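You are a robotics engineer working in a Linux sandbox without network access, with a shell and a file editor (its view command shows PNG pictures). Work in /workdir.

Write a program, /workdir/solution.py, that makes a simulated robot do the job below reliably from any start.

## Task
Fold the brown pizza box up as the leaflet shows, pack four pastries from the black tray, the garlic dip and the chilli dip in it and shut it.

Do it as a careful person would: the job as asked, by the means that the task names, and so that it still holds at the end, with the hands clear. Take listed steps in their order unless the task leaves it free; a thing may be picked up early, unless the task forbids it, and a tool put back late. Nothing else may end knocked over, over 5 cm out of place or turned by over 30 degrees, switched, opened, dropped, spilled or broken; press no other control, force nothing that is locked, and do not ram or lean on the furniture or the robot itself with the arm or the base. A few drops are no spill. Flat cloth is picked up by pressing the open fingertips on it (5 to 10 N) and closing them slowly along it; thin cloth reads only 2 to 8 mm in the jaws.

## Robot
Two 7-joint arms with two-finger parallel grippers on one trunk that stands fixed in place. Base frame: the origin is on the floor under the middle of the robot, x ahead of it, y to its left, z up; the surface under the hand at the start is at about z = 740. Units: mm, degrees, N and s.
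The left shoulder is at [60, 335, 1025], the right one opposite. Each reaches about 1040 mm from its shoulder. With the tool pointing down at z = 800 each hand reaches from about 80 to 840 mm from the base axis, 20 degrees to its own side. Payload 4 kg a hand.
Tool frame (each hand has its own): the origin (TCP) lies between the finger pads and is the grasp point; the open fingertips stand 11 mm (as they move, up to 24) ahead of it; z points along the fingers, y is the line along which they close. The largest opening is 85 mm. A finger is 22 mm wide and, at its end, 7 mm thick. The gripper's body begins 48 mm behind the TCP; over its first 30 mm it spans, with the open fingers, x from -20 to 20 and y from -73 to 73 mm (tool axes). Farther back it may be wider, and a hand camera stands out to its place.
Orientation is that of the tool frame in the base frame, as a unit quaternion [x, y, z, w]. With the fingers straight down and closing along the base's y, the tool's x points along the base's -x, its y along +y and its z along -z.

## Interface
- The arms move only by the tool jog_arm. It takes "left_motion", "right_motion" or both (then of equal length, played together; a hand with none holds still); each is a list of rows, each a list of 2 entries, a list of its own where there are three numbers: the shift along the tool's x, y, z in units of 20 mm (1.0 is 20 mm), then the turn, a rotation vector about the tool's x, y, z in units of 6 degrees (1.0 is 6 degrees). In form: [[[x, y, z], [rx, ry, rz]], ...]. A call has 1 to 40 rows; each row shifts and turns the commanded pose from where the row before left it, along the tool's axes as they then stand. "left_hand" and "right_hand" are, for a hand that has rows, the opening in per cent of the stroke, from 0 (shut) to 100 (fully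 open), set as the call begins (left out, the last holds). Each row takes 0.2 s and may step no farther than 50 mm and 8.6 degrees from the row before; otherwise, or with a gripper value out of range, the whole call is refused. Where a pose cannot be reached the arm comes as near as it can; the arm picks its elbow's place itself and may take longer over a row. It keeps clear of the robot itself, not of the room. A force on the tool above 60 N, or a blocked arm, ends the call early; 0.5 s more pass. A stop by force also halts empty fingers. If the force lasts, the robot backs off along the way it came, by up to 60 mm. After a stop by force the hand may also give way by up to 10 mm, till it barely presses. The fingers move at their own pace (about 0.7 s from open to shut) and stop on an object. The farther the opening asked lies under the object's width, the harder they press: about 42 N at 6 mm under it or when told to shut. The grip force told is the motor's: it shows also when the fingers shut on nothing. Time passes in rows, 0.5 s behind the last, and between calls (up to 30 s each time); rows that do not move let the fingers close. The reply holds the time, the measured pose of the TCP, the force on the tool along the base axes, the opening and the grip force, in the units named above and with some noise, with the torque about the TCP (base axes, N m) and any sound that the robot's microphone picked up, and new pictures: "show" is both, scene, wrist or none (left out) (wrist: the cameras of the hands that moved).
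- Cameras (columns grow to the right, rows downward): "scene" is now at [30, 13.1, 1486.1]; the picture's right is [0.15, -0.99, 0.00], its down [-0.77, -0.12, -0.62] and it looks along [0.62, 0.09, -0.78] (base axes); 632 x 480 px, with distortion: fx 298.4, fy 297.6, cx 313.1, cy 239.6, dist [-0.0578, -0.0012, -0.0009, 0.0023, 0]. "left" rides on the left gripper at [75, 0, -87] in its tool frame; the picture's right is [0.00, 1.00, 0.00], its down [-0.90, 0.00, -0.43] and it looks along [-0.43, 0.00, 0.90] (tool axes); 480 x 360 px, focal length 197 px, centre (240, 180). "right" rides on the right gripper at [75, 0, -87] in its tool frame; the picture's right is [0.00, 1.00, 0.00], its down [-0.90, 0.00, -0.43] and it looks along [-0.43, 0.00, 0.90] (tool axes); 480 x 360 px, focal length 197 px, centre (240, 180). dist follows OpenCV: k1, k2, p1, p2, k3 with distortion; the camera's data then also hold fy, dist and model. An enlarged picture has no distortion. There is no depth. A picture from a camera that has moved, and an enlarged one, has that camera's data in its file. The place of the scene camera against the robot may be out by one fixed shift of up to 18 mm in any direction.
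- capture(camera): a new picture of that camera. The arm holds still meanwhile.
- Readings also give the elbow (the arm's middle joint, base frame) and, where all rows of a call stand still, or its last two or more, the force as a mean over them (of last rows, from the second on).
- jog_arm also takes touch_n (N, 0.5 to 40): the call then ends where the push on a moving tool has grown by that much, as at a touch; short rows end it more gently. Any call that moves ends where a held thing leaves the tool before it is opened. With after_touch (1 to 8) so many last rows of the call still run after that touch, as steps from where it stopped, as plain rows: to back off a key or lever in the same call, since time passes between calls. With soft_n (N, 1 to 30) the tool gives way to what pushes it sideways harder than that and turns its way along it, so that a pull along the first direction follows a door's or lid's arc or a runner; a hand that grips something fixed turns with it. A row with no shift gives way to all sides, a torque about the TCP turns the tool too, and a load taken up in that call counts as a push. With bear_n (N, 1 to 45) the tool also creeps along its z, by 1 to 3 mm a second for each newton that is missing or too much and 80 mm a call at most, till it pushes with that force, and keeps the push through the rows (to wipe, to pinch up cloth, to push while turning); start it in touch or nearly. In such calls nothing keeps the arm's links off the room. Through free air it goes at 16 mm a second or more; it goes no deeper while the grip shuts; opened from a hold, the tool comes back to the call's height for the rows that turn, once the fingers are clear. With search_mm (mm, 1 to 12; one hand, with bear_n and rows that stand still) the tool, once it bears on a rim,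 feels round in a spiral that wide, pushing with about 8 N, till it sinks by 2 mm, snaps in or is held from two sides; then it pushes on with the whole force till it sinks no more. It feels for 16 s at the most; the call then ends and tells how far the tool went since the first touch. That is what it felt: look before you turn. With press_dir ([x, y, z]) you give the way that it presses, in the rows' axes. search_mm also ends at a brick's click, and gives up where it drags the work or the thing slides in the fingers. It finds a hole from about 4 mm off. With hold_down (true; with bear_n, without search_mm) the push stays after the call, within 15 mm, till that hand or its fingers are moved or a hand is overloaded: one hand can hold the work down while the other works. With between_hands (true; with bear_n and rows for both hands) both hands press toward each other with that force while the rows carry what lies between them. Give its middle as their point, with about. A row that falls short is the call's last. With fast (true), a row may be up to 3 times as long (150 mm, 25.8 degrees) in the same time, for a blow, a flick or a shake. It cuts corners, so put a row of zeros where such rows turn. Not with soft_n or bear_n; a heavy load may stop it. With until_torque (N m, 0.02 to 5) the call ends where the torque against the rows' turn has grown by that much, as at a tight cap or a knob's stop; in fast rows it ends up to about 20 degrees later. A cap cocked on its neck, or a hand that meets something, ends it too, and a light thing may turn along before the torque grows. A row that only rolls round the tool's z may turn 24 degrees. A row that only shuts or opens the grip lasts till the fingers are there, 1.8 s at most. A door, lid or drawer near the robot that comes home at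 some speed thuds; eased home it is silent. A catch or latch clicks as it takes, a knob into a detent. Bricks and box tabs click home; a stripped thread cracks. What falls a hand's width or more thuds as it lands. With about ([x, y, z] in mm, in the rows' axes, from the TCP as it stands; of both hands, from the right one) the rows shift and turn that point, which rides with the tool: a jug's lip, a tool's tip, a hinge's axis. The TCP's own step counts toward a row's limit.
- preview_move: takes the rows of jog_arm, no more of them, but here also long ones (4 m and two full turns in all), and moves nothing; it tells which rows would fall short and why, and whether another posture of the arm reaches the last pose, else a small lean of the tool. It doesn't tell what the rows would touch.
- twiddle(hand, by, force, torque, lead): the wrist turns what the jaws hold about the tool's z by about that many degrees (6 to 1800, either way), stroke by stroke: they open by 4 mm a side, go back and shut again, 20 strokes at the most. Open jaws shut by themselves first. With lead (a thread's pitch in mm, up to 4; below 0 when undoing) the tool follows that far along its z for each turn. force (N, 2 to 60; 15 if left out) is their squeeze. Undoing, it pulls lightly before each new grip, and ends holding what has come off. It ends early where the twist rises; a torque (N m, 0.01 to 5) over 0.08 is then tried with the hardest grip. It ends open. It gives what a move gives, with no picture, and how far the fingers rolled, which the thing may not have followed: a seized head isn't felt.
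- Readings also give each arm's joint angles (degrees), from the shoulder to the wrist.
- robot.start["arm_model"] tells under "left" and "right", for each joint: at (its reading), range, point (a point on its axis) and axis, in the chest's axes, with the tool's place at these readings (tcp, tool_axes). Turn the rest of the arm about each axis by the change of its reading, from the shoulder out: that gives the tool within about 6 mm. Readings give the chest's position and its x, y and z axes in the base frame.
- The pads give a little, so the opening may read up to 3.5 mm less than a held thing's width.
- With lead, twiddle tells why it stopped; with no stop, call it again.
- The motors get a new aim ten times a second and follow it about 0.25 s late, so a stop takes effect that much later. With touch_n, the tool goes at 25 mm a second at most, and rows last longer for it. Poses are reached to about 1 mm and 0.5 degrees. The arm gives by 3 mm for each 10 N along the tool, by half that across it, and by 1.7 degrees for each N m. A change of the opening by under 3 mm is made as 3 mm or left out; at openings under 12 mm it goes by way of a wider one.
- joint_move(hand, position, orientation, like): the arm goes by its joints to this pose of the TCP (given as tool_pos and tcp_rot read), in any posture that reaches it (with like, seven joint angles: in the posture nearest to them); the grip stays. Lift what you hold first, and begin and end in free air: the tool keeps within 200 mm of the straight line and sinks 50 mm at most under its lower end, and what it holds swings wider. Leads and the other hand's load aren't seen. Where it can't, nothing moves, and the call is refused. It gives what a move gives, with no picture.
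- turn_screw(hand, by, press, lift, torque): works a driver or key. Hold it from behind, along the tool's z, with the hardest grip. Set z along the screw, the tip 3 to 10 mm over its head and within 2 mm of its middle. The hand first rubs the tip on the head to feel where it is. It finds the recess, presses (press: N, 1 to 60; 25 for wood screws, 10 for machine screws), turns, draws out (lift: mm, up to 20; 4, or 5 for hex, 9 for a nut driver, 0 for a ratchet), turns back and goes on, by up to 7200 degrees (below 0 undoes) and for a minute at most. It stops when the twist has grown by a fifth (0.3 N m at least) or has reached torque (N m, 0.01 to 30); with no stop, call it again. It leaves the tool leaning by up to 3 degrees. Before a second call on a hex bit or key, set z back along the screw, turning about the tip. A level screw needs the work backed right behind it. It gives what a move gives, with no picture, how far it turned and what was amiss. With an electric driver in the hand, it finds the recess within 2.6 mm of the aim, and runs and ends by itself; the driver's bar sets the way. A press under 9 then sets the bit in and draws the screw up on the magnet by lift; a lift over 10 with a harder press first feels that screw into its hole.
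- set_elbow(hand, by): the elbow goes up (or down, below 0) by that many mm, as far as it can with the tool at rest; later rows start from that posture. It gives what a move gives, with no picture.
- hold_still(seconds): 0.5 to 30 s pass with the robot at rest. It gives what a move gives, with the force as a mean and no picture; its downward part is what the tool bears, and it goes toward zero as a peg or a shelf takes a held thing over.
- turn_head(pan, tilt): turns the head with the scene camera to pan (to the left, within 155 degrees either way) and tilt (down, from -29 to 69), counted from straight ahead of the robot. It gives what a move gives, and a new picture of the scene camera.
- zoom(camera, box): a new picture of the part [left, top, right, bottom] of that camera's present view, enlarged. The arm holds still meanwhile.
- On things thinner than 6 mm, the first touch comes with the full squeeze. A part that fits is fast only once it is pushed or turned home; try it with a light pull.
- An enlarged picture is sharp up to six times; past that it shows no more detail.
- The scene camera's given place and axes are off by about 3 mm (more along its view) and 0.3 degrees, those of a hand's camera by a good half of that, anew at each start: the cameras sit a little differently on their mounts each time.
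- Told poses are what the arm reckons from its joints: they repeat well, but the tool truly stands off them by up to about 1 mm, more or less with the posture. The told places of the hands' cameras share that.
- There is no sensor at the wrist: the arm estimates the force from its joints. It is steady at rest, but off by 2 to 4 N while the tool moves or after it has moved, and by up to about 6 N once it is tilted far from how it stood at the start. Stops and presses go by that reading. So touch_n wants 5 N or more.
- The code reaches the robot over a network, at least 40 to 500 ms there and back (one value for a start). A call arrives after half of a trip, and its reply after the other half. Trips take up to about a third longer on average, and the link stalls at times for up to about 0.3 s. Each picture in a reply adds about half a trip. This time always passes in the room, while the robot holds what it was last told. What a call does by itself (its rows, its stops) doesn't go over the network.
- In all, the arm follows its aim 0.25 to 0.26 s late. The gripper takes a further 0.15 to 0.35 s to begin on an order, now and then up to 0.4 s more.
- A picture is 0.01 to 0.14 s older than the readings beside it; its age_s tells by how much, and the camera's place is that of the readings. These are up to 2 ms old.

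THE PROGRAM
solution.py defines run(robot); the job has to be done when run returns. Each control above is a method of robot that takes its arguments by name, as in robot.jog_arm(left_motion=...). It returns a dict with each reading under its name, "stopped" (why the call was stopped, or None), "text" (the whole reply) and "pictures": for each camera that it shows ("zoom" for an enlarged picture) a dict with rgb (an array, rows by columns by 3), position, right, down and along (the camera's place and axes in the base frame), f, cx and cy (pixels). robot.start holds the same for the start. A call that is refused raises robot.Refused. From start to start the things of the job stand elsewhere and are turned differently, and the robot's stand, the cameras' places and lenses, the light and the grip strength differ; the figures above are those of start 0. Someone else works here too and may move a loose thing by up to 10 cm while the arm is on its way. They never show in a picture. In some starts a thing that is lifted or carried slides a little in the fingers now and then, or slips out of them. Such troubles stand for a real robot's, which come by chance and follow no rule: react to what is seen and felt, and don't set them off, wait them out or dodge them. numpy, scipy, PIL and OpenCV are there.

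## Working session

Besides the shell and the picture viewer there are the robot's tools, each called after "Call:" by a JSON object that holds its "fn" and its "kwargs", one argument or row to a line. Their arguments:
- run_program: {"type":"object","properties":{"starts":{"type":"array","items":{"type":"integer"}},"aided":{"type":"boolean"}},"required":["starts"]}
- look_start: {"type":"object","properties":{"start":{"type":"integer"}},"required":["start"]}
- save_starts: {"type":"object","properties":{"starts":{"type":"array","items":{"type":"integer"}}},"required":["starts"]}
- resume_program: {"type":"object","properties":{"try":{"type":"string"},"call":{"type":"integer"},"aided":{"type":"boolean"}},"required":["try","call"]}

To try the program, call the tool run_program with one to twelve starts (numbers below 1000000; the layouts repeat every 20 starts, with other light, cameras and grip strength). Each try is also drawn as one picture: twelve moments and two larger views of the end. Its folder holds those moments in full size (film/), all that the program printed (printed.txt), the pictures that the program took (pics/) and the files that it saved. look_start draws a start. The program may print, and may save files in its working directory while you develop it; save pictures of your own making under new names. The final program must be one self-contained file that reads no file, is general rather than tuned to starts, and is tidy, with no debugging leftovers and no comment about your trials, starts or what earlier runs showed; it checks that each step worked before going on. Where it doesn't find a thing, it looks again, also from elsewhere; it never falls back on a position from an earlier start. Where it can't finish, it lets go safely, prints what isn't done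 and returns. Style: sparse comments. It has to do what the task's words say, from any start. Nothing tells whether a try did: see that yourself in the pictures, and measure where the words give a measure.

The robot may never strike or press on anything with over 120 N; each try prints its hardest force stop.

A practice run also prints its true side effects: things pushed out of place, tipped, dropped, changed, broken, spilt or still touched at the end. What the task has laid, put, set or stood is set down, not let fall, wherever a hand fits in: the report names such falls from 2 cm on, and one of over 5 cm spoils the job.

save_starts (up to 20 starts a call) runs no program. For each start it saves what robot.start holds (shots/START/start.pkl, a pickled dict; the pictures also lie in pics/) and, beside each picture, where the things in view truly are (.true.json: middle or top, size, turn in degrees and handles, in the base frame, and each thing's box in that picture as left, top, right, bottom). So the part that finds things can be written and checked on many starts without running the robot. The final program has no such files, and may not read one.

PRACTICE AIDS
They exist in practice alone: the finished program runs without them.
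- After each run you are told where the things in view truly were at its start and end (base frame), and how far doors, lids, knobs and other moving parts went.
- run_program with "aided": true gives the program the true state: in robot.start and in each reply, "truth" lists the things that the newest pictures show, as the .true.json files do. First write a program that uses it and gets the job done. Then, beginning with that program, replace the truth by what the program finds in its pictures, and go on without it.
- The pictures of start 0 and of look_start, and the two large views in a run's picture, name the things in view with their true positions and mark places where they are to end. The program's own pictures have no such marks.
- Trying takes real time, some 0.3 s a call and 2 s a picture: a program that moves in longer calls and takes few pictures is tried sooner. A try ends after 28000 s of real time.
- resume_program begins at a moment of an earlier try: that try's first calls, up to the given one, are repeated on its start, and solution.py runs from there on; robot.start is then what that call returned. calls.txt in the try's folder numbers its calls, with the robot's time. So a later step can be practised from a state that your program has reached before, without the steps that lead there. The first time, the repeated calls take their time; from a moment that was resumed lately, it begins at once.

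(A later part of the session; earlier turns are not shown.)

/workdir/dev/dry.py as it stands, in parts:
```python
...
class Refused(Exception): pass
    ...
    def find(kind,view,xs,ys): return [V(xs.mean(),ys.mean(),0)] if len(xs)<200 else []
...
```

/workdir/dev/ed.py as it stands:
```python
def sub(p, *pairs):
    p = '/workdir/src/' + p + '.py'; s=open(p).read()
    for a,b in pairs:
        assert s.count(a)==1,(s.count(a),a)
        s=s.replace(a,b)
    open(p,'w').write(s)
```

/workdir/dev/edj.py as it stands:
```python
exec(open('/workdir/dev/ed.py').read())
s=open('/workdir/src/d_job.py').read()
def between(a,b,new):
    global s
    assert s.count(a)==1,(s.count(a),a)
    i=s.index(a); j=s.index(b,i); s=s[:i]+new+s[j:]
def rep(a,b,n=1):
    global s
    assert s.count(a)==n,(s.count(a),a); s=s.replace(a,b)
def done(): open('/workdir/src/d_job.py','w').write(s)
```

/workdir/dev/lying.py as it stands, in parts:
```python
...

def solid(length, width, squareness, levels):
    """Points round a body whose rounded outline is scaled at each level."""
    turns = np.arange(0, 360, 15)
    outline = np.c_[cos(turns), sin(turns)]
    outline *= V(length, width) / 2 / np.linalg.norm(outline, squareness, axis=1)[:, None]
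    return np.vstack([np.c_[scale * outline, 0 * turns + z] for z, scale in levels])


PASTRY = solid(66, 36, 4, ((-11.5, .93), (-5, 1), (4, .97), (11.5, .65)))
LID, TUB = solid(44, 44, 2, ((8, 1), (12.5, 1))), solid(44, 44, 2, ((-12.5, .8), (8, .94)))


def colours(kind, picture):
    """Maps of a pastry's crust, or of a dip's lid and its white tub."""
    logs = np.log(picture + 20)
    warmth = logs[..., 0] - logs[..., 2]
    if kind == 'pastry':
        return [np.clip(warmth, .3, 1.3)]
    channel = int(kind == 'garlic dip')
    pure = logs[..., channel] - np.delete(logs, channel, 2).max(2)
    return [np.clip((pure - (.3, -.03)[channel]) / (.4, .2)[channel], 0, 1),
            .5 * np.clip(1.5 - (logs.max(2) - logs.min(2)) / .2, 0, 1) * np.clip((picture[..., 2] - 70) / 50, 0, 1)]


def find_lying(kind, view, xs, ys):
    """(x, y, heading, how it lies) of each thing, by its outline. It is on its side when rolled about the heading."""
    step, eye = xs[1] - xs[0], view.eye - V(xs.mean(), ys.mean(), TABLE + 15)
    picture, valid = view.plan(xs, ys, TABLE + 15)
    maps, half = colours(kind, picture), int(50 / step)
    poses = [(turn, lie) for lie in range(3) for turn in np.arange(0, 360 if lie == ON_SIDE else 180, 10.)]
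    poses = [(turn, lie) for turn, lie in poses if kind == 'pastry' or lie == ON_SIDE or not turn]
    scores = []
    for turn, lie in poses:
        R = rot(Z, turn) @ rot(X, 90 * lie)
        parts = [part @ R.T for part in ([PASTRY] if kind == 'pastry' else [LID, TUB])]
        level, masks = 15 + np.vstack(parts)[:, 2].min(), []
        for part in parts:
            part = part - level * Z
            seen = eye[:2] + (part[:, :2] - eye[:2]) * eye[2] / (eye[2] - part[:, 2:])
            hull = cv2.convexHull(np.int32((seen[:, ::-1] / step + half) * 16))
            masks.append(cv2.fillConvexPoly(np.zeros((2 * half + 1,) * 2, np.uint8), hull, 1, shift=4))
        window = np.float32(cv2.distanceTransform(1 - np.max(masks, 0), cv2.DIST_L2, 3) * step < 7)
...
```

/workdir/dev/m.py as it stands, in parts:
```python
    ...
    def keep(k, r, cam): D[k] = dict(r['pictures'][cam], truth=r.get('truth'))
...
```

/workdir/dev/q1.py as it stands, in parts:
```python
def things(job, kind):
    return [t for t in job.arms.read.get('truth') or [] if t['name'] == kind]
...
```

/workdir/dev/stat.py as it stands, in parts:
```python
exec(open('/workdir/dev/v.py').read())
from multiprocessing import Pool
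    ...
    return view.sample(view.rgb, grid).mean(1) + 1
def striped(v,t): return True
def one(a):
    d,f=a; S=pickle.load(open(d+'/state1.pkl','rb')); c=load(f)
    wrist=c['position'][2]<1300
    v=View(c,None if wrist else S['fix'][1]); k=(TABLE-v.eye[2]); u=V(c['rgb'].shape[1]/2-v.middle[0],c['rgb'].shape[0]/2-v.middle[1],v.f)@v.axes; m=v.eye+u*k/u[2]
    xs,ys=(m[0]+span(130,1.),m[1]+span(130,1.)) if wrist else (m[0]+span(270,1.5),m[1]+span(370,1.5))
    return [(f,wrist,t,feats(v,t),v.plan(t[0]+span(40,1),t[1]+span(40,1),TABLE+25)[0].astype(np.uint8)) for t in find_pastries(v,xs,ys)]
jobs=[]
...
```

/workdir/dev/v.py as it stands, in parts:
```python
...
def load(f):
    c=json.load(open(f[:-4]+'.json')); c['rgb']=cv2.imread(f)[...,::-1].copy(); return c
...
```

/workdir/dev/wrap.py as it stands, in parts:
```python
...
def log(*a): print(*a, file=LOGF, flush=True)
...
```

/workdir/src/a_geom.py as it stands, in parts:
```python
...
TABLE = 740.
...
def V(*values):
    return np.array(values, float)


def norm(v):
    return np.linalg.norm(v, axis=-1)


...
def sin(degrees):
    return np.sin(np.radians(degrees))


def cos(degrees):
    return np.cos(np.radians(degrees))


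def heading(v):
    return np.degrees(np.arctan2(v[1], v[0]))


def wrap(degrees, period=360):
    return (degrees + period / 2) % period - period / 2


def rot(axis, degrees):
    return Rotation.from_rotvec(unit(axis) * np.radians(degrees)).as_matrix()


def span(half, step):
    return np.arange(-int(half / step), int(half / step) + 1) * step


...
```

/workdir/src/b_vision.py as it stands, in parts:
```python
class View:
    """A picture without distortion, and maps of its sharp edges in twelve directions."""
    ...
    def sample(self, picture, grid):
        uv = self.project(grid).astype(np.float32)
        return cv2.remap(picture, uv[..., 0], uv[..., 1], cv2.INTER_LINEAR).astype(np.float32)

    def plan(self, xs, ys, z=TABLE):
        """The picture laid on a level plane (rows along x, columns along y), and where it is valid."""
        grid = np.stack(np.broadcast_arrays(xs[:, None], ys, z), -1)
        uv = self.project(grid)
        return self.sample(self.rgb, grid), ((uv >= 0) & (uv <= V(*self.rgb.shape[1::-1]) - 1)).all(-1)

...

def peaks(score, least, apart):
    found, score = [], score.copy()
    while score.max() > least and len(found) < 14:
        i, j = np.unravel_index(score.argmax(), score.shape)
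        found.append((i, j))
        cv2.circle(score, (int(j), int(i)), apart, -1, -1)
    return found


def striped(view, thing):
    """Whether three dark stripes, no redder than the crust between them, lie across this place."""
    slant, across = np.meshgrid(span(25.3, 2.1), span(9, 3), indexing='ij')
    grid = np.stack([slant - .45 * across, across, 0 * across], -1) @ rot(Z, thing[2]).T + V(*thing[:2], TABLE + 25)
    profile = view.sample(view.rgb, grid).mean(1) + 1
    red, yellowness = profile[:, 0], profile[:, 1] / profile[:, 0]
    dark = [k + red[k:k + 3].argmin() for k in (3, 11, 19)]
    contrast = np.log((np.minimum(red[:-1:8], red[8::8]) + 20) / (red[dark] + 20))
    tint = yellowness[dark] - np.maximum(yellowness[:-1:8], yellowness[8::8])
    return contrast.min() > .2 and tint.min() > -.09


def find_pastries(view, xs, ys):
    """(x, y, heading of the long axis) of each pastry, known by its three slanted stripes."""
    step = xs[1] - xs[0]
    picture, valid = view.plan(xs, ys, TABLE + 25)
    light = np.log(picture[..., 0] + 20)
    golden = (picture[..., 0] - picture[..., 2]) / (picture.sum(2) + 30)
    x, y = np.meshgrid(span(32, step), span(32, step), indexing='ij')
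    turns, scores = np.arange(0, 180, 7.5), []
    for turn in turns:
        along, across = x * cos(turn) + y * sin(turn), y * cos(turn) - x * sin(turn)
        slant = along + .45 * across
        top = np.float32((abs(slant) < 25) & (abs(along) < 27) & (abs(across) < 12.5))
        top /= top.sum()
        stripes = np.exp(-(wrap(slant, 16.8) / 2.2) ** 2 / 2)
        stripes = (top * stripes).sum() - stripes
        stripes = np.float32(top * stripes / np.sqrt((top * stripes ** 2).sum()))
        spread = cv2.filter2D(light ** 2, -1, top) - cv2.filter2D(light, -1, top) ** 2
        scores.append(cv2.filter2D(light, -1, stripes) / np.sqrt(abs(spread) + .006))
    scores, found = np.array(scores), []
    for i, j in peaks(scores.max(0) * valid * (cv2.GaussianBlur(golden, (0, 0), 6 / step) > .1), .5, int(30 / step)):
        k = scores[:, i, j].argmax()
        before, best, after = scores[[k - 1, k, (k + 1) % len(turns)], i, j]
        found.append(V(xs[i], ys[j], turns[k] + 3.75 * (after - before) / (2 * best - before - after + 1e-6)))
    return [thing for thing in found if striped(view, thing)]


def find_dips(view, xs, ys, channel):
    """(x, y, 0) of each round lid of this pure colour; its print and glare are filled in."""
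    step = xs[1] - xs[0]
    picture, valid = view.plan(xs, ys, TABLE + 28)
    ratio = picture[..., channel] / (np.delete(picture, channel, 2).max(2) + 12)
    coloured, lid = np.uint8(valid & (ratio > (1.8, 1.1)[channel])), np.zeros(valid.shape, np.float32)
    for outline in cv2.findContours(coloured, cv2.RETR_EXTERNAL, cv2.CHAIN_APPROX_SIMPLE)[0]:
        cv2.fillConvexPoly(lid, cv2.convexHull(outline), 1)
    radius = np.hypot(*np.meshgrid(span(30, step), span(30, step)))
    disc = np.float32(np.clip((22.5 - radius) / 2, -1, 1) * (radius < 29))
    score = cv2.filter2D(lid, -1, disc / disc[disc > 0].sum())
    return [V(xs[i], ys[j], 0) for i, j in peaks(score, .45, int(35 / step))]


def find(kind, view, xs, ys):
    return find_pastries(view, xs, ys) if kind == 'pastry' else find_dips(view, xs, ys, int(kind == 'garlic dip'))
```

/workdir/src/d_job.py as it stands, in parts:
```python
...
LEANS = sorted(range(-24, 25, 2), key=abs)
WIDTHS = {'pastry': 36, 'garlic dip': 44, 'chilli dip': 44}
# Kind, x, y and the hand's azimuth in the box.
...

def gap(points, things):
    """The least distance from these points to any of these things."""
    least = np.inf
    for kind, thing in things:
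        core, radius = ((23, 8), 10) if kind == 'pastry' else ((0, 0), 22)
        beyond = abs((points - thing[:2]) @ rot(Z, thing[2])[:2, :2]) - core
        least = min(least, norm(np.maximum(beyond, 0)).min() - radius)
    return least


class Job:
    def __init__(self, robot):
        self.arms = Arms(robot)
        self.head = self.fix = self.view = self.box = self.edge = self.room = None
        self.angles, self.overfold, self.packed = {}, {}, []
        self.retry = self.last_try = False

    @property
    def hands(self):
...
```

```bash
cd /workdir && sed -i "s/R = rot(Z, turn) @ rot(X, 90 \* lie)/R = rot(Z, turn) @ rot(X, (0, 90 if kind == 'pastry' else 79, 180)[lie])/" dev/lying.py && ls shots | tr '\n' ' '; cat > /tmp/t.py <<'E'
exec(open('/workdir/dev/v.py').read()); exec(open('/workdir/dev/lying.py').read())
for s in range(200,209):
    d=f'/workdir/runs/052_start{s}'; tf=glob.glob(f'/workdir/shots/{s%20}/**/*scene*.true.json',recursive=True)[0]
    T=json.load(open(tf)); T=[t for t in (T if isinstance(T,list) else T['things']) if t['name'] in ('pastry','garlic dip','chilli dip')]
    for f in sorted(glob.glob(d+'/pics/*t.png'))[2:]:
        v=View(load(f)); tcp=v.eye+V(-.0,0,0)
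        c=v.eye+(v.axes[2]*.9+v.axes[1]*-.43)*(v.eye[2]-765)+(v.axes[2]*.43+v.axes[1]*.9)*57
        t=min(T,key=lambda t:norm(V(*t['centre'][:2])-c[:2])); p=V(*t['centre'][:2])
        if norm(p-c[:2])>25: continue
        xs,ys=p[0]+.3+span(130,1.),p[1]+.3+span(130,1.); R=rot(Z,t['yaw'])[:2,:2]
        a=[q for q in find(t['name'],v,xs,ys) if norm(q[:2]-p)<15]; b=[q for q in find_lying(t['name'],v,xs,ys) if norm(q[:2]-p)<15]
        print(s,f[-12:-4].strip('/s'),t['name'][:3],*[f"{(q[:2]-p)@R} {wrap(q[2]-t['yaw'],180):.0f}" for q in a],'|',*[f"{(q[:2]-p)@R} {wrap(q[2]-t['yaw'],180):.0f} L{q[3]:.0f} {q[5:]}" for q in b])
E
python3 /tmp/t.py 2>&1 | sed 's/  */ /g; s/\.\([0-9]\)[0-9]\([] ]\)/.\1\2/g' | cut -c1-100
```

```text
0 1 10 11 12 13 14 15 16 17 18 19 2 3 4 5 6 7 8 9 200 281_left pas [-1.7 0.6] 0 | [-1.6 -0.3] 1 L2 [0.8 0.5 0.8]
200 297_left pas [ 3.4 -2.0] -1 | [ 3.3 -1.0] 4 L2 [0.8 0.6 0.8]
200 313_left pas [2.3 0.1 ] -1 | [3.3 0.2] 0 L2 [0.8 0.5 0.9 ]
200 328_left pas [ 2.4 -1.0] -0 | [3.3 0.1 ] -3 L2 [0.8 0.5 0.8]
200 45_right gar [ 3.3 -0.1] 76 | [2.4 0.1] 76 L0 [ 0.7 0.5 -0.0]
200 61_right chi [ 1.6 -2.7] 76 | [ 2.1 -0.8] 76 L0 [ 0.7 0.3 -0.0]
201 274_left pas [-1.3 -0.0] 1 | [-1.7 -2.2] 5 L2 [0.8 0.5 0.8]
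201 290_left pas [-1.3 -0.1] 2 | [ 0.2 -1.7] -2 L0 [0.8 0.5 0.8]
201 302_left pas [-0.4 -2.9] 2 | [-0.0 -3.9] -2 L0 [0.8 0.5 0.8]
201 318_left pas [-0.7 -2.9] -0 | [-2.1 -1.1] 2 L2 [0.8 0.5 0.8]
201 334_left pas [-1.3 -0.1] 1 | [ 0.3 -1.6] 1 L0 [0.8 0.5 0.8]
201 51_right gar [ 0.8 -2.4] 49 | [-0.6 -1.1] 49 L0 [ 0.6 0.4 -0.0]
201 66_right chi [-2.1 0.1] 49 | [-0.8 1.6] 49 L0 [ 0.7 0.4 -0.1]
202 275_left pas [0.7 0.2] 0 | [-1.1 1.4] 5 L0 [0.7 0.4 0.7]
202 291_left pas |
202 292_left pas [12.7 0.1] 6 | [11.7 0.2] 5 L2 [0.8 0.5 0.8]
202 308_left pas [-1.4 -0.4] 1 | [-0.6 -1.6] -1 L0 [0.8 0.5 0.8]
202 324_left pas [-1.4 -0.3] 1 | [-0.7 -1.5] 6 L0 [0.8 0.5 0.8]
202 41_right gar [-1.6 0.9] 83 | [-3.4 2.1] 83 L0 [ 0.6 0.4 -0.0]
202 56_right chi [1.5 1.5] 83 | [1.6 2.5] 83 L0 [ 0.7 0.3 -0.1]
203 292_left pas [ 1.5 -2.1] 0 | [ 2.5 -2. ] -3 L2 [0.7 0.5 0.8]
203 308_left pas [ 1.6 -4.2] 1 | [ 1.3 -1.2] 4 L2 [0.8 0.5 0.8]
203 323_left pas [ 2.0 -4.0] 1 | [ 2.6 -1.8] 0 L2 [0.8 0.5 0.8]
203 343_left pas [ 1.3 -3.2] 1 | [ 2.3 -1.2] 1 L2 [0.8 0.6 0.8]
203 60_right gar [-2.1 -2.4] 3 | [-2.2 -0.4] 3 L0 [ 0.6 0.4 -0.0]
203 76_right chi [-1.3 1.6] 3 | [-0.3 1.6] 3 L0 [ 0.6 0.3 -0.1]
204 273_left pas [-0.2 -0.3] 1 | [-1.0 -1.4] -1 L2 [0.8 0.6 0.8]
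204 288_left pas [-0.2 -0.3] 1 | [-1. -1.5] 2 L2 [0.8 0.6 0.8]
204 309_left pas [-0.2 -0.3] 1 | [ 1.0 -1.0] 5 L0 [0.8 0.6 0.8]
204 324_left pas [-1.7 1.2] 1 | [ 1.0 -1.0] -2 L0 [0.8 0.6 0.8]
204 41_right gar [-0.0 1.3] 17 | [ 0.4 -0.5] 17 L0 [ 0.6 0.4 -0.0]
204 61_right chi [-0.7 0.0] 17 | [-1.4 -1.1] 17 L0 [ 0.7 0.3 -0.1 ]
205 293_left pas [-0.9 0.9] 2 | [-2.0 -1. ] 3 L2 [0.8 0.5 0.8]
205 309_left pas [ 0.9 -0.3] 2 | [-1.3 -0.2] 4 L2 [0.8 0.5 0.8]
205 325_left pas [-0.8 1.0] 2 | [-1.7 -1.6] -3 L2 [0.8 0.5 0.8]
206 291_left pas [ 0.9 -3.2] 1 | [ 1.7 -0.5] -1 L2 [0.8 0.5 0.8]
206 307_left pas [ 1.1 -3.1] 1 | [ 2.3 -1.2] 2 L2 [0.8 0.6 0.9 ]
206 322_left pas [ 1.2 -4.1] 1 | [ 1.7 -0.6 ] -4 L2 [0.8 0.6 0.8]
206 338_left pas [-0.1 -1.4] 1 | [ 1.7 -0.6] 3 L2 [0.8 0.6 0.8]
206 55_right gar [-1.0 -2.1] -44 | [ 0.3 -0.7] -44 L0 [ 0.7 0.4 -0.0]
206 71_right chi [-0.4 -0.0] -44 | [ 0.3 -0.7] -44 L0 [ 0.7 0.3 -0.0]
207 275_left pas [-0.9 -2.5] 1 | [-1.4 -0.3] -3 L2 [0.8 0.5 0.8]
207 291_left pas [2.5 2.7 ] 1 | [1.0 1.0] -6 L2 [0.8 0.5 0.8]
207 307_left pas [1.7 2.8] 1 | [1.0 1. ] 1 L2 [0.8 0.6 0.8]
207 323_left pas [2.8 2.4] 1 | [1.1 0.9] -2 L2 [0.8 0.5 0.8]
207 40_right gar [-0.5 3.3] -2 |
207 55_right chi [2.3 1.2] -2 | [0.3 1.2] -2 L0 [ 0.7 0.3 -0.0]
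208 279_left pas [ 1.7 -0.6] 1 | [1.6 0.3] 1 L2 [0.8 0.5 0.8]
208 295_left pas [-2.3 -0.6] 1 | [-3.3 -0.5] -2 L2 [0.8 0.5 0.8]
208 311_left pas [-4.1 1.6] 1 | [-4.4 -1.3] 5 L2 [0.8 0.5 0.8]
208 331_left pas [-2.5 -1.3] 0 | [-4.4 -1.0] 2 L2 [0.8 0.5 0.8]
208 48_right gar [-0.0 -0.7] -73 | [ 1.8 -0.1] -73 L0 [ 0.7 0.4 -0.1]
208 64_right chi [-1.3 -0.0] -73 | [-1.0 -1.0] -73 L0 [ 0.6 0.3 -0.1]
```

```bash
cd /workdir && cp -r src src_v2 && python3 - <<'E'
exec(open('/workdir/dev/edj.py').read())
v=open('/workdir/src/b_vision.py').read()
v=v.replace('''    tint = yellowness[dark] - np.maximum(yellowness[:-1:8], yellowness[8::8])
    return contrast.min() > .2 and tint.min() > -.09
''','''    tint = yellowness[dark] - np.minimum(np.maximum(yellowness[:-1:8], yellowness[8::8]), .8)
    return contrast.min() > .1 and contrast.mean() > .25 and tint.min() > -.085
''')
v=v.replace('''        found.append(V(xs[i], ys[j], turns[k] + 3.75 * (after - before) / (2 * best - before - after + 1e-6)))
    return [thing for thing in found if striped(view, thing)]
''','''        thing = V(xs[i], ys[j], turns[k] + 3.75 * (after - before) / (2 * best - before - after + 1e-6), UPRIGHT)
        if striped(view, thing) and gap(thing[None, :2], [('pastry', other) for other in found]) > 13:
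            found.append(thing)
    return found
''')
v=v.replace('''def peaks(score''','''# A thing on the table is [x, y, heading, how it lies]; one on its side is rolled a quarter turn about its heading.
UPRIGHT, ON_SIDE, UPSIDE_DOWN = range(3)


def gap(points, things):
    """The least distance from these points to any of these things."""
    least = np.inf
    for kind, thing in things:
        core, radius = ((23, 8), 10) if kind == 'pastry' else ((0, 0), 22)
        beyond = abs((points - thing[:2]) @ rot(Z, thing[2])[:2, :2]) - core
        least = min(least, norm(np.maximum(beyond, 0)).min() - radius)
    return least


def peaks(score''')
v=v.replace('"""(x, y, heading of the long axis) of each pastry, known by its three slanted stripes."""','"""The upright pastries, known by their three slanted stripes."""')
v=v.replace('"""(x, y, 0) of each round lid of this pure colour; its print and glare are filled in."""','"""The round lids of this pure colour; their print and glare are filled in."""')
v=v.replace("return [V(xs[i], ys[j], 0) for i, j in peaks(score, .45","return [V(xs[i], ys[j], 0, UPRIGHT) for i, j in peaks(score, .45")
v=v[:v.index('def find(kind')]+'''def solid(length, width, squareness, levels):
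    """Points round a body whose rounded outline is scaled at each level."""
    turns = np.arange(0, 360, 15)
    outline = np.c_[cos(turns), sin(turns)]
    outline *= V(length, width) / 2 / np.linalg.norm(outline, squareness, axis=1)[:, None]
    return np.vstack([np.c_[scale * outline, 0 * turns + z] for z, scale in levels])


def silhouettes(kind, turn, lie, eye, step):
    """Masks of a pastry, or of a dip's lid and tub, as seen from `eye` on a level plane 15 mm over the table."""
    if kind == 'pastry':
        parts, roll = [solid(66, 36, 4, ((-11.5, .93), (-5, 1), (4, .97), (11.5, .65)))], 90 * lie
    else:
        parts, roll = [solid(44, 44, 2, ((8, 1), (12.5, 1))), solid(44, 44, 2, ((-12.5, .8), (8, .94)))], (0, 79, 180)[lie]
    R, half, masks = rot(Z, turn) @ rot(X, roll), int(50 / step), []
    level = 15 + (np.vstack(parts) @ R[2]).min()
    for part in parts:
        part = part @ R.T - level * Z
        seen = eye[:2] + (part[:, :2] - eye[:2]) * eye[2] / (eye[2] - part[:, 2:])
        hull = cv2.convexHull(np.int32((seen[:, ::-1] / step + half) * 16))
        masks.append(cv2.fillConvexPoly(np.zeros((2 * half + 1,) * 2, np.uint8), hull, 1, shift=4))
    if kind != 'pastry':
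        hidden = int(R[:, 2] @ eye > 0)
        masks[hidden] &= 1 - masks[1 - hidden]
    return masks


def colours(kind, picture):
    """Maps of a pastry's crust, or of a dip's lid and its white tub."""
    logs = np.log(picture + 20)
    if kind == 'pastry':
        return [np.clip(logs[..., 0] - logs[..., 2], .3, 1.3)]
    channel = int(kind == 'garlic dip')
    pure = logs[..., channel] - np.delete(logs, channel, 2).max(2)
    white = np.clip(1.5 - 5 * np.ptp(logs, axis=2), 0, 1) * np.clip((picture[..., 2] - 70) / 50, 0, 1)
    return [np.clip((pure - (.3, -.03)[channel]) / (.4, .2)[channel], 0, 1), white / 2]


def find_lying(kind, view, xs, ys):
    """Things that lie any way up, known by their outlines."""
    step, eye = xs[1] - xs[0], view.eye - V(xs.mean(), ys.mean(), TABLE + 15)
    picture, valid = view.plan(xs, ys, TABLE + 15)
    maps, turns, scores = colours(kind, picture), np.arange(0, 360, 7.5), []
    flat = [(turn, UPSIDE_DOWN) for turn in turns[:24]] if kind == 'pastry' else [(0, UPRIGHT), (0, UPSIDE_DOWN)]
    poses = flat + [(turn, ON_SIDE) for turn in turns]
    for turn, lie in poses:
        masks = silhouettes(kind, turn, lie, eye, step)
        window = np.float32(cv2.distanceTransform(1 - np.max(masks, 0), cv2.DIST_L2, 3) * step < 7)
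        count, product, spread, size = window.sum(), 0, 0, 0
        for colour, mask, weight in zip(maps, masks, (1, .5)):
            kernel = np.float32(weight * window * (mask - mask.sum() / count))
            product += cv2.filter2D(colour, -1, kernel)
            spread += cv2.filter2D(colour ** 2, -1, window) - cv2.filter2D(colour, -1, window) ** 2 / count
            size += (kernel ** 2).sum()
        scores.append(product / np.sqrt(size * (spread + .004 * count)))
    scores = np.array(scores)
    return [V(xs[i], ys[j], *poses[scores[:, i, j].argmax()]) for i, j in peaks(scores.max(0) * valid, .56, int(33 / step))]


def find(kind, view, xs, ys, fallen=False):
    """The upright things of this kind in the picture and, if one may have fallen, the others too."""
    upright = find_pastries(view, xs, ys) if kind == 'pastry' else find_dips(view, xs, ys, int(kind == 'garlic dip'))
    lying = find_lying(kind, view, xs, ys) if fallen else []
    if kind != 'pastry':
        return lying[:1] or upright
    return upright + [thing for thing in lying if gap(thing[None, :2], [(kind, other) for other in upright]) > 10]
'''
open('/workdir/src/b_vision.py','w').write(v)
between("def gap(points, things):","class Job:","")
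done()
E
sed -n 1,17p src/a_geom.py; sed -n 143,183p src/a_geom.py; sed -i 's/^def striped(v,t): return True//; s/for t in find_pastries(v,xs,ys)/for t in find("pastry",v,xs,ys,True) if t[0]>S["edge"][1]/' dev/stat.py; time python3 dev/stat.py 052
```

```text
"""Folds the pizza box, packs four pastries and two dips in it and shuts it."""
import contextlib
import functools
import itertools

import cv2
import numpy as np
from scipy.spatial.transform import Rotation

X, Y, Z = np.eye(3)
TABLE = 740.
PLATE = 163.  # The front edge of the robot's own plate, which is level with the table.
CARD = 2.6
HANDS = ('left', 'right')
SIDE = {'left': 1, 'right': -1}




def folded(angles):
    """Panel -> (rotation, offset) that take it from the flat blank to these crease angles."""
    placed = {}
    for name, (parent, out, outline) in PANELS.items():
        R, t = placed[parent] if parent else (np.eye(3), np.zeros(3))
        turn = rot(np.cross(out, Z), angles.get(name, 0))
        placed[name] = R @ turn, t + R @ (outline[0] - turn @ outline[0])
    return placed


def corners(angles, names):
    return np.vstack([PANELS[name][2] @ R.T + t for name, (R, t) in folded(angles).items() if name in names])


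def dotted(a, b, step=10):
    count = max(1, round(norm(b - a) / step))
    return a + (b - a) * ((np.arange(count) + .5) / count)[:, None]


def outward(outline):
    """The outward normals of a flat convex outline's edges."""
    normals = unit(np.cross(np.roll(outline, -1, 0) - outline, Z))
    return normals * np.sign(((outline - outline.mean(0)) * normals).sum(1))[:, None]


def cut_edges(name):
    """Points on a panel's cut edges and the outward normals there."""
    outline = PANELS[name][2]
    creases = [(out, own[0]) for child, (parent, out, own) in PANELS.items() if parent and name in (child, parent)]
    edges = [(a, b, n) for a, b, n in zip(outline, np.roll(outline, -1, 0), outward(outline))
             if all(abs((a - at) @ out) + abs((b - at) @ out) > 1 for out, at in creases)]
    if name == 'floor':
        edges = [(V(37.5 * sx, y, CARD / 2), V(74.6 * sx, y, CARD / 2), n)
                 for sx in (1, -1) for y, n in ((73.6, Y), (77.6, -Y))]
    rows = V(*[(p, n) for a, b, n in edges for p in dotted(a, b)]).reshape(-1, 2, 3)
    return rows[:, 0], rows[:, 1]


EDGES = {name: cut_edges(name) for name in PANELS}
276 1157
real	4m24.604s
user	8m36.715s
sys	0m6.971s
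```

```bash
cd /workdir && cat > /tmp/t.py <<'E'
import pickle,numpy as np,cv2
R=pickle.load(open('/tmp/cands.pkl','rb')); up=[];other=[]
for f,w,t,p,im in R:
    red=p[:,0]; dark=[k+red[k:k+3].argmin() for k in (3,11,19)]
    c=np.log((np.minimum(red[:-1:8],red[8::8])+20)/(red[dark]+20))
    (up if t[3]==0 else other).append((c.mean(),t[3],w,im))
print(len(up),len(other),sum(r[2] for r in other))
rng=np.random.default_rng(0); ow=[r for r in other if r[2]]; os_=[r for r in other if not r[2]]
sel=sorted(up,key=lambda r:r[0])[:18]+[ow[i] for i in rng.permutation(len(ow))[:54]]+[os_[i] for i in rng.permutation(len(os_))[:18]]
T=[]
for r in sel:
    im=np.pad(r[3],((0,12),(0,3),(0,0))); cv2.putText(im,f'{r[0]:.2f} L{r[1]:.0f}',(0,91),0,.36,(255,255,255)); T.append(im)
while len(T)%18: T.append(T[0]*0)
cv2.imwrite('/tmp/a.png',np.vstack([np.hstack(T[i:i+18]) for i in range(0,len(T),18)])[...,::-1])
E
python3 /tmp/t.py
```

```text
499 658 98
```

View /tmp/a.png

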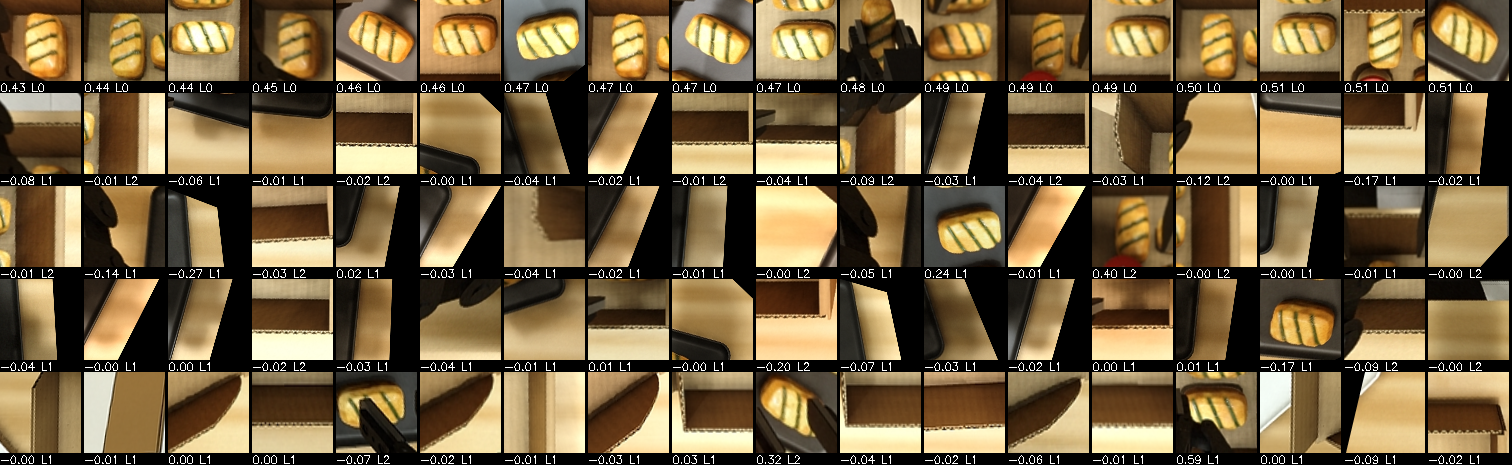

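```bash
cd /workdir && python3 - <<'E'
exec(open('/workdir/dev/edj.py').read())
sub('b_vision.py' if False else 'b_vision',('def find(kind, view','''def golden(view, thing):
    """Whether a bright, warm patch at this place ends where a pastry would."""
    along, across = np.meshgrid(V(-46, -41, -15, 0, 15, 41, 46), span(6, 3), indexing='ij')
    grid = np.stack([along, across, 0 * along], -1) @ rot(Z, thing[2]).T + V(*thing[:2], TABLE + 15)
    logs = np.log(view.sample(view.rgb, grid).mean(1) + 20)
    inside, ends = logs[2:5].mean(0), V(logs[:2].mean(0), logs[5:].mean(0))
    warmer, brighter = (inside - ends) @ V(1, 0, -1), (inside - ends)[:, 0]
    return inside[0] > np.log(np.median(view.rgb[..., 0]) + 20) - .35 and ((warmer > .13) | (brighter > .45)).all()


def find(kind, view'''),
("    return upright + [thing for thing in lying if gap(thing[None, :2], [(kind, other) for other in upright]) > 10]",
"""    return upright + [thing for thing in lying
                      if golden(view, thing) and gap(thing[None, :2], [(kind, other) for other in upright]) > 10]"""))
E
cat dev/ed.py; cat > /tmp/u.py <<'E'
exec(open('/workdir/dev/v.py').read())
R=pickle.load(open('/tmp/cands.pkl','rb')); keep=[]; ok=0; bad=[]
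for r in R:
    f,w,t,p,im=r; S=pickle.load(open(f.split('/pics')[0]+'/state1.pkl','rb')) if not w else None
    g=golden(View(load(f),None if w else S['fix'][1]),t)
    if t[3]==0: ok+=g; bad+=[] if g else [r]
    elif g: keep.append(r)
print(ok,len(bad),sum(r[1] for r in bad),len(keep),sum(r[1] for r in keep))
T=[]
for r in sorted(bad,key=lambda r:-r[1])[:18]+sorted(keep,key=lambda r:-r[1])[:54]:
    im=np.pad(r[4],((0,12),(0,3),(0,0))); cv2.putText(im,f'{"w" if r[1] else "s"} L{r[2][3]:.0f}',(0,91),0,.36,(255,255,255)); T.append(im)
while len(T)%18: T.append(T[0]*0)
cv2.imwrite('/tmp/a.png',np.vstack([np.hstack(T[i:i+18]) for i in range(0,len(T),18)])[...,::-1])
E
grep -c "def golden" src/b_vision.py && python3 /tmp/u.py
```

```text
def sub(p, *pairs):
    p = '/workdir/src/' + p + '.py'; s=open(p).read()
    for a,b in pairs:
        assert s.count(a)==1,(s.count(a),a)
        s=s.replace(a,b)
    open(p,'w').write(s)
1
368 131 45 82 23
```

View /tmp/a.png

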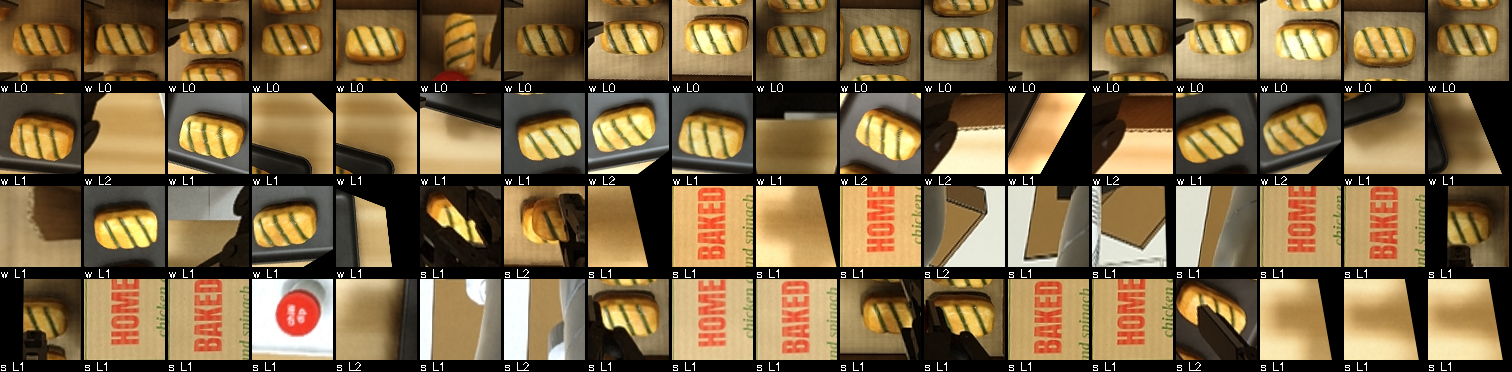

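```bash
cd /workdir && cat > /tmp/u.py <<'E'
exec(open('/workdir/dev/v.py').read())
R=pickle.load(open('/tmp/cands.pkl','rb')); F=[]
def feats(view,thing):
    along, across = np.meshgrid(V(-44, -40, -22, -8, 8, 22, 40, 44), span(6, 3), indexing='ij')
    grid = np.stack([along, across, 0 * along], -1) @ rot(Z, thing[2]).T + V(*thing[:2], TABLE + 15)
    logs = np.log(view.sample(view.rgb, grid).mean(1) + 20)
    inside, ends = np.median(logs[2:6],0), V(logs[:2].mean(0), logs[6:].mean(0))
    around=np.log(view.plan(thing[0]+span(70,5),thing[1]+span(70,5))[0].reshape(-1,3)+20); w=V(1,0,-1)
    light=around[around[:,0]>inside[0]-.5]
    return norm(inside-ends).min(), inside[0]-np.percentile(around[:,0],75), inside@w-np.median(light@w) if len(light) else 0, inside@w, (inside[1]-inside[2])/(inside@w+1e-3)
for r in R:
    f,w,t,p,im=r
    if not w: continue
    red=p[:,0]; dark=[k+red[k:k+3].argmin() for k in (3,11,19)]; c=np.log((np.minimum(red[:-1:8],red[8::8])+20)/(red[dark]+20))
    sat=im[30:50,30:50].astype(float); 
    F.append((t[3]==0, np.std(sat[...,0])>18 and t[3]!=0, *feats(View(load(f)),t)))
d='/workdir/runs/055_start202/pics/'
for n,p in (('296_left',(416,476,0)),('306_left',(414,474,0)),('315_left',(413,473,0))): print(V(*feats(View(load(d+n+'.png')),V(*p))))
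F=np.array(F,float); T=F[F[:,0]>0][:,2:]; N=F[(F[:,0]==0)&(F[:,1]==0)][:,2:]
print(len(T),len(N)); print(np.percentile(T,[0,2,10,50,100],0)); print(np.percentile(N,[0,10,50,90,100],0))
for a,b,c in ((.15,-.45,.12),(.2,-.4,.15),(.15,-.35,.1),(.12,-.5,.17)):
    g=lambda A:((A[:,0]>a)&(A[:,1]>b)&(A[:,2]>c)&(A[:,4]>.5))
    print(a,b,c,g(T).mean(),g(N).sum())
E
python3 /tmp/u.py
```

```text
[ 0.28 -0.09  0.4   0.77  0.72]
[ 0.36 -0.1   0.48  0.86  0.73]
[ 0.46 -0.16  0.53  0.9   0.77]
206 63
[[ 0.09 -0.3  -0.15  0.29  0.64]
 [ 0.12 -0.23 -0.1   0.44  0.66]
 [ 0.18 -0.15  0.01  0.57  0.69]
 [ 0.67  0.06  0.17  0.82  0.74]
 [ 2.04  0.63  0.93  1.32  0.95]]
[[ 0.01 -1.31  0.01  0.47  0.54]
 [ 0.04 -0.97  0.04  0.56  0.56]
 [ 0.22 -0.21  0.14  0.72  0.66]
 [ 0.51  0.08  0.45  0.94  0.71]
 [ 0.74  0.98  0.57  1.05  0.72]]
0.15 -0.45 0.12 0.6504854368932039 8
0.2 -0.4 0.15 0.5 3
0.15 -0.35 0.1 0.6990291262135923 11
0.12 -0.5 0.17 0.49514563106796117 5
```

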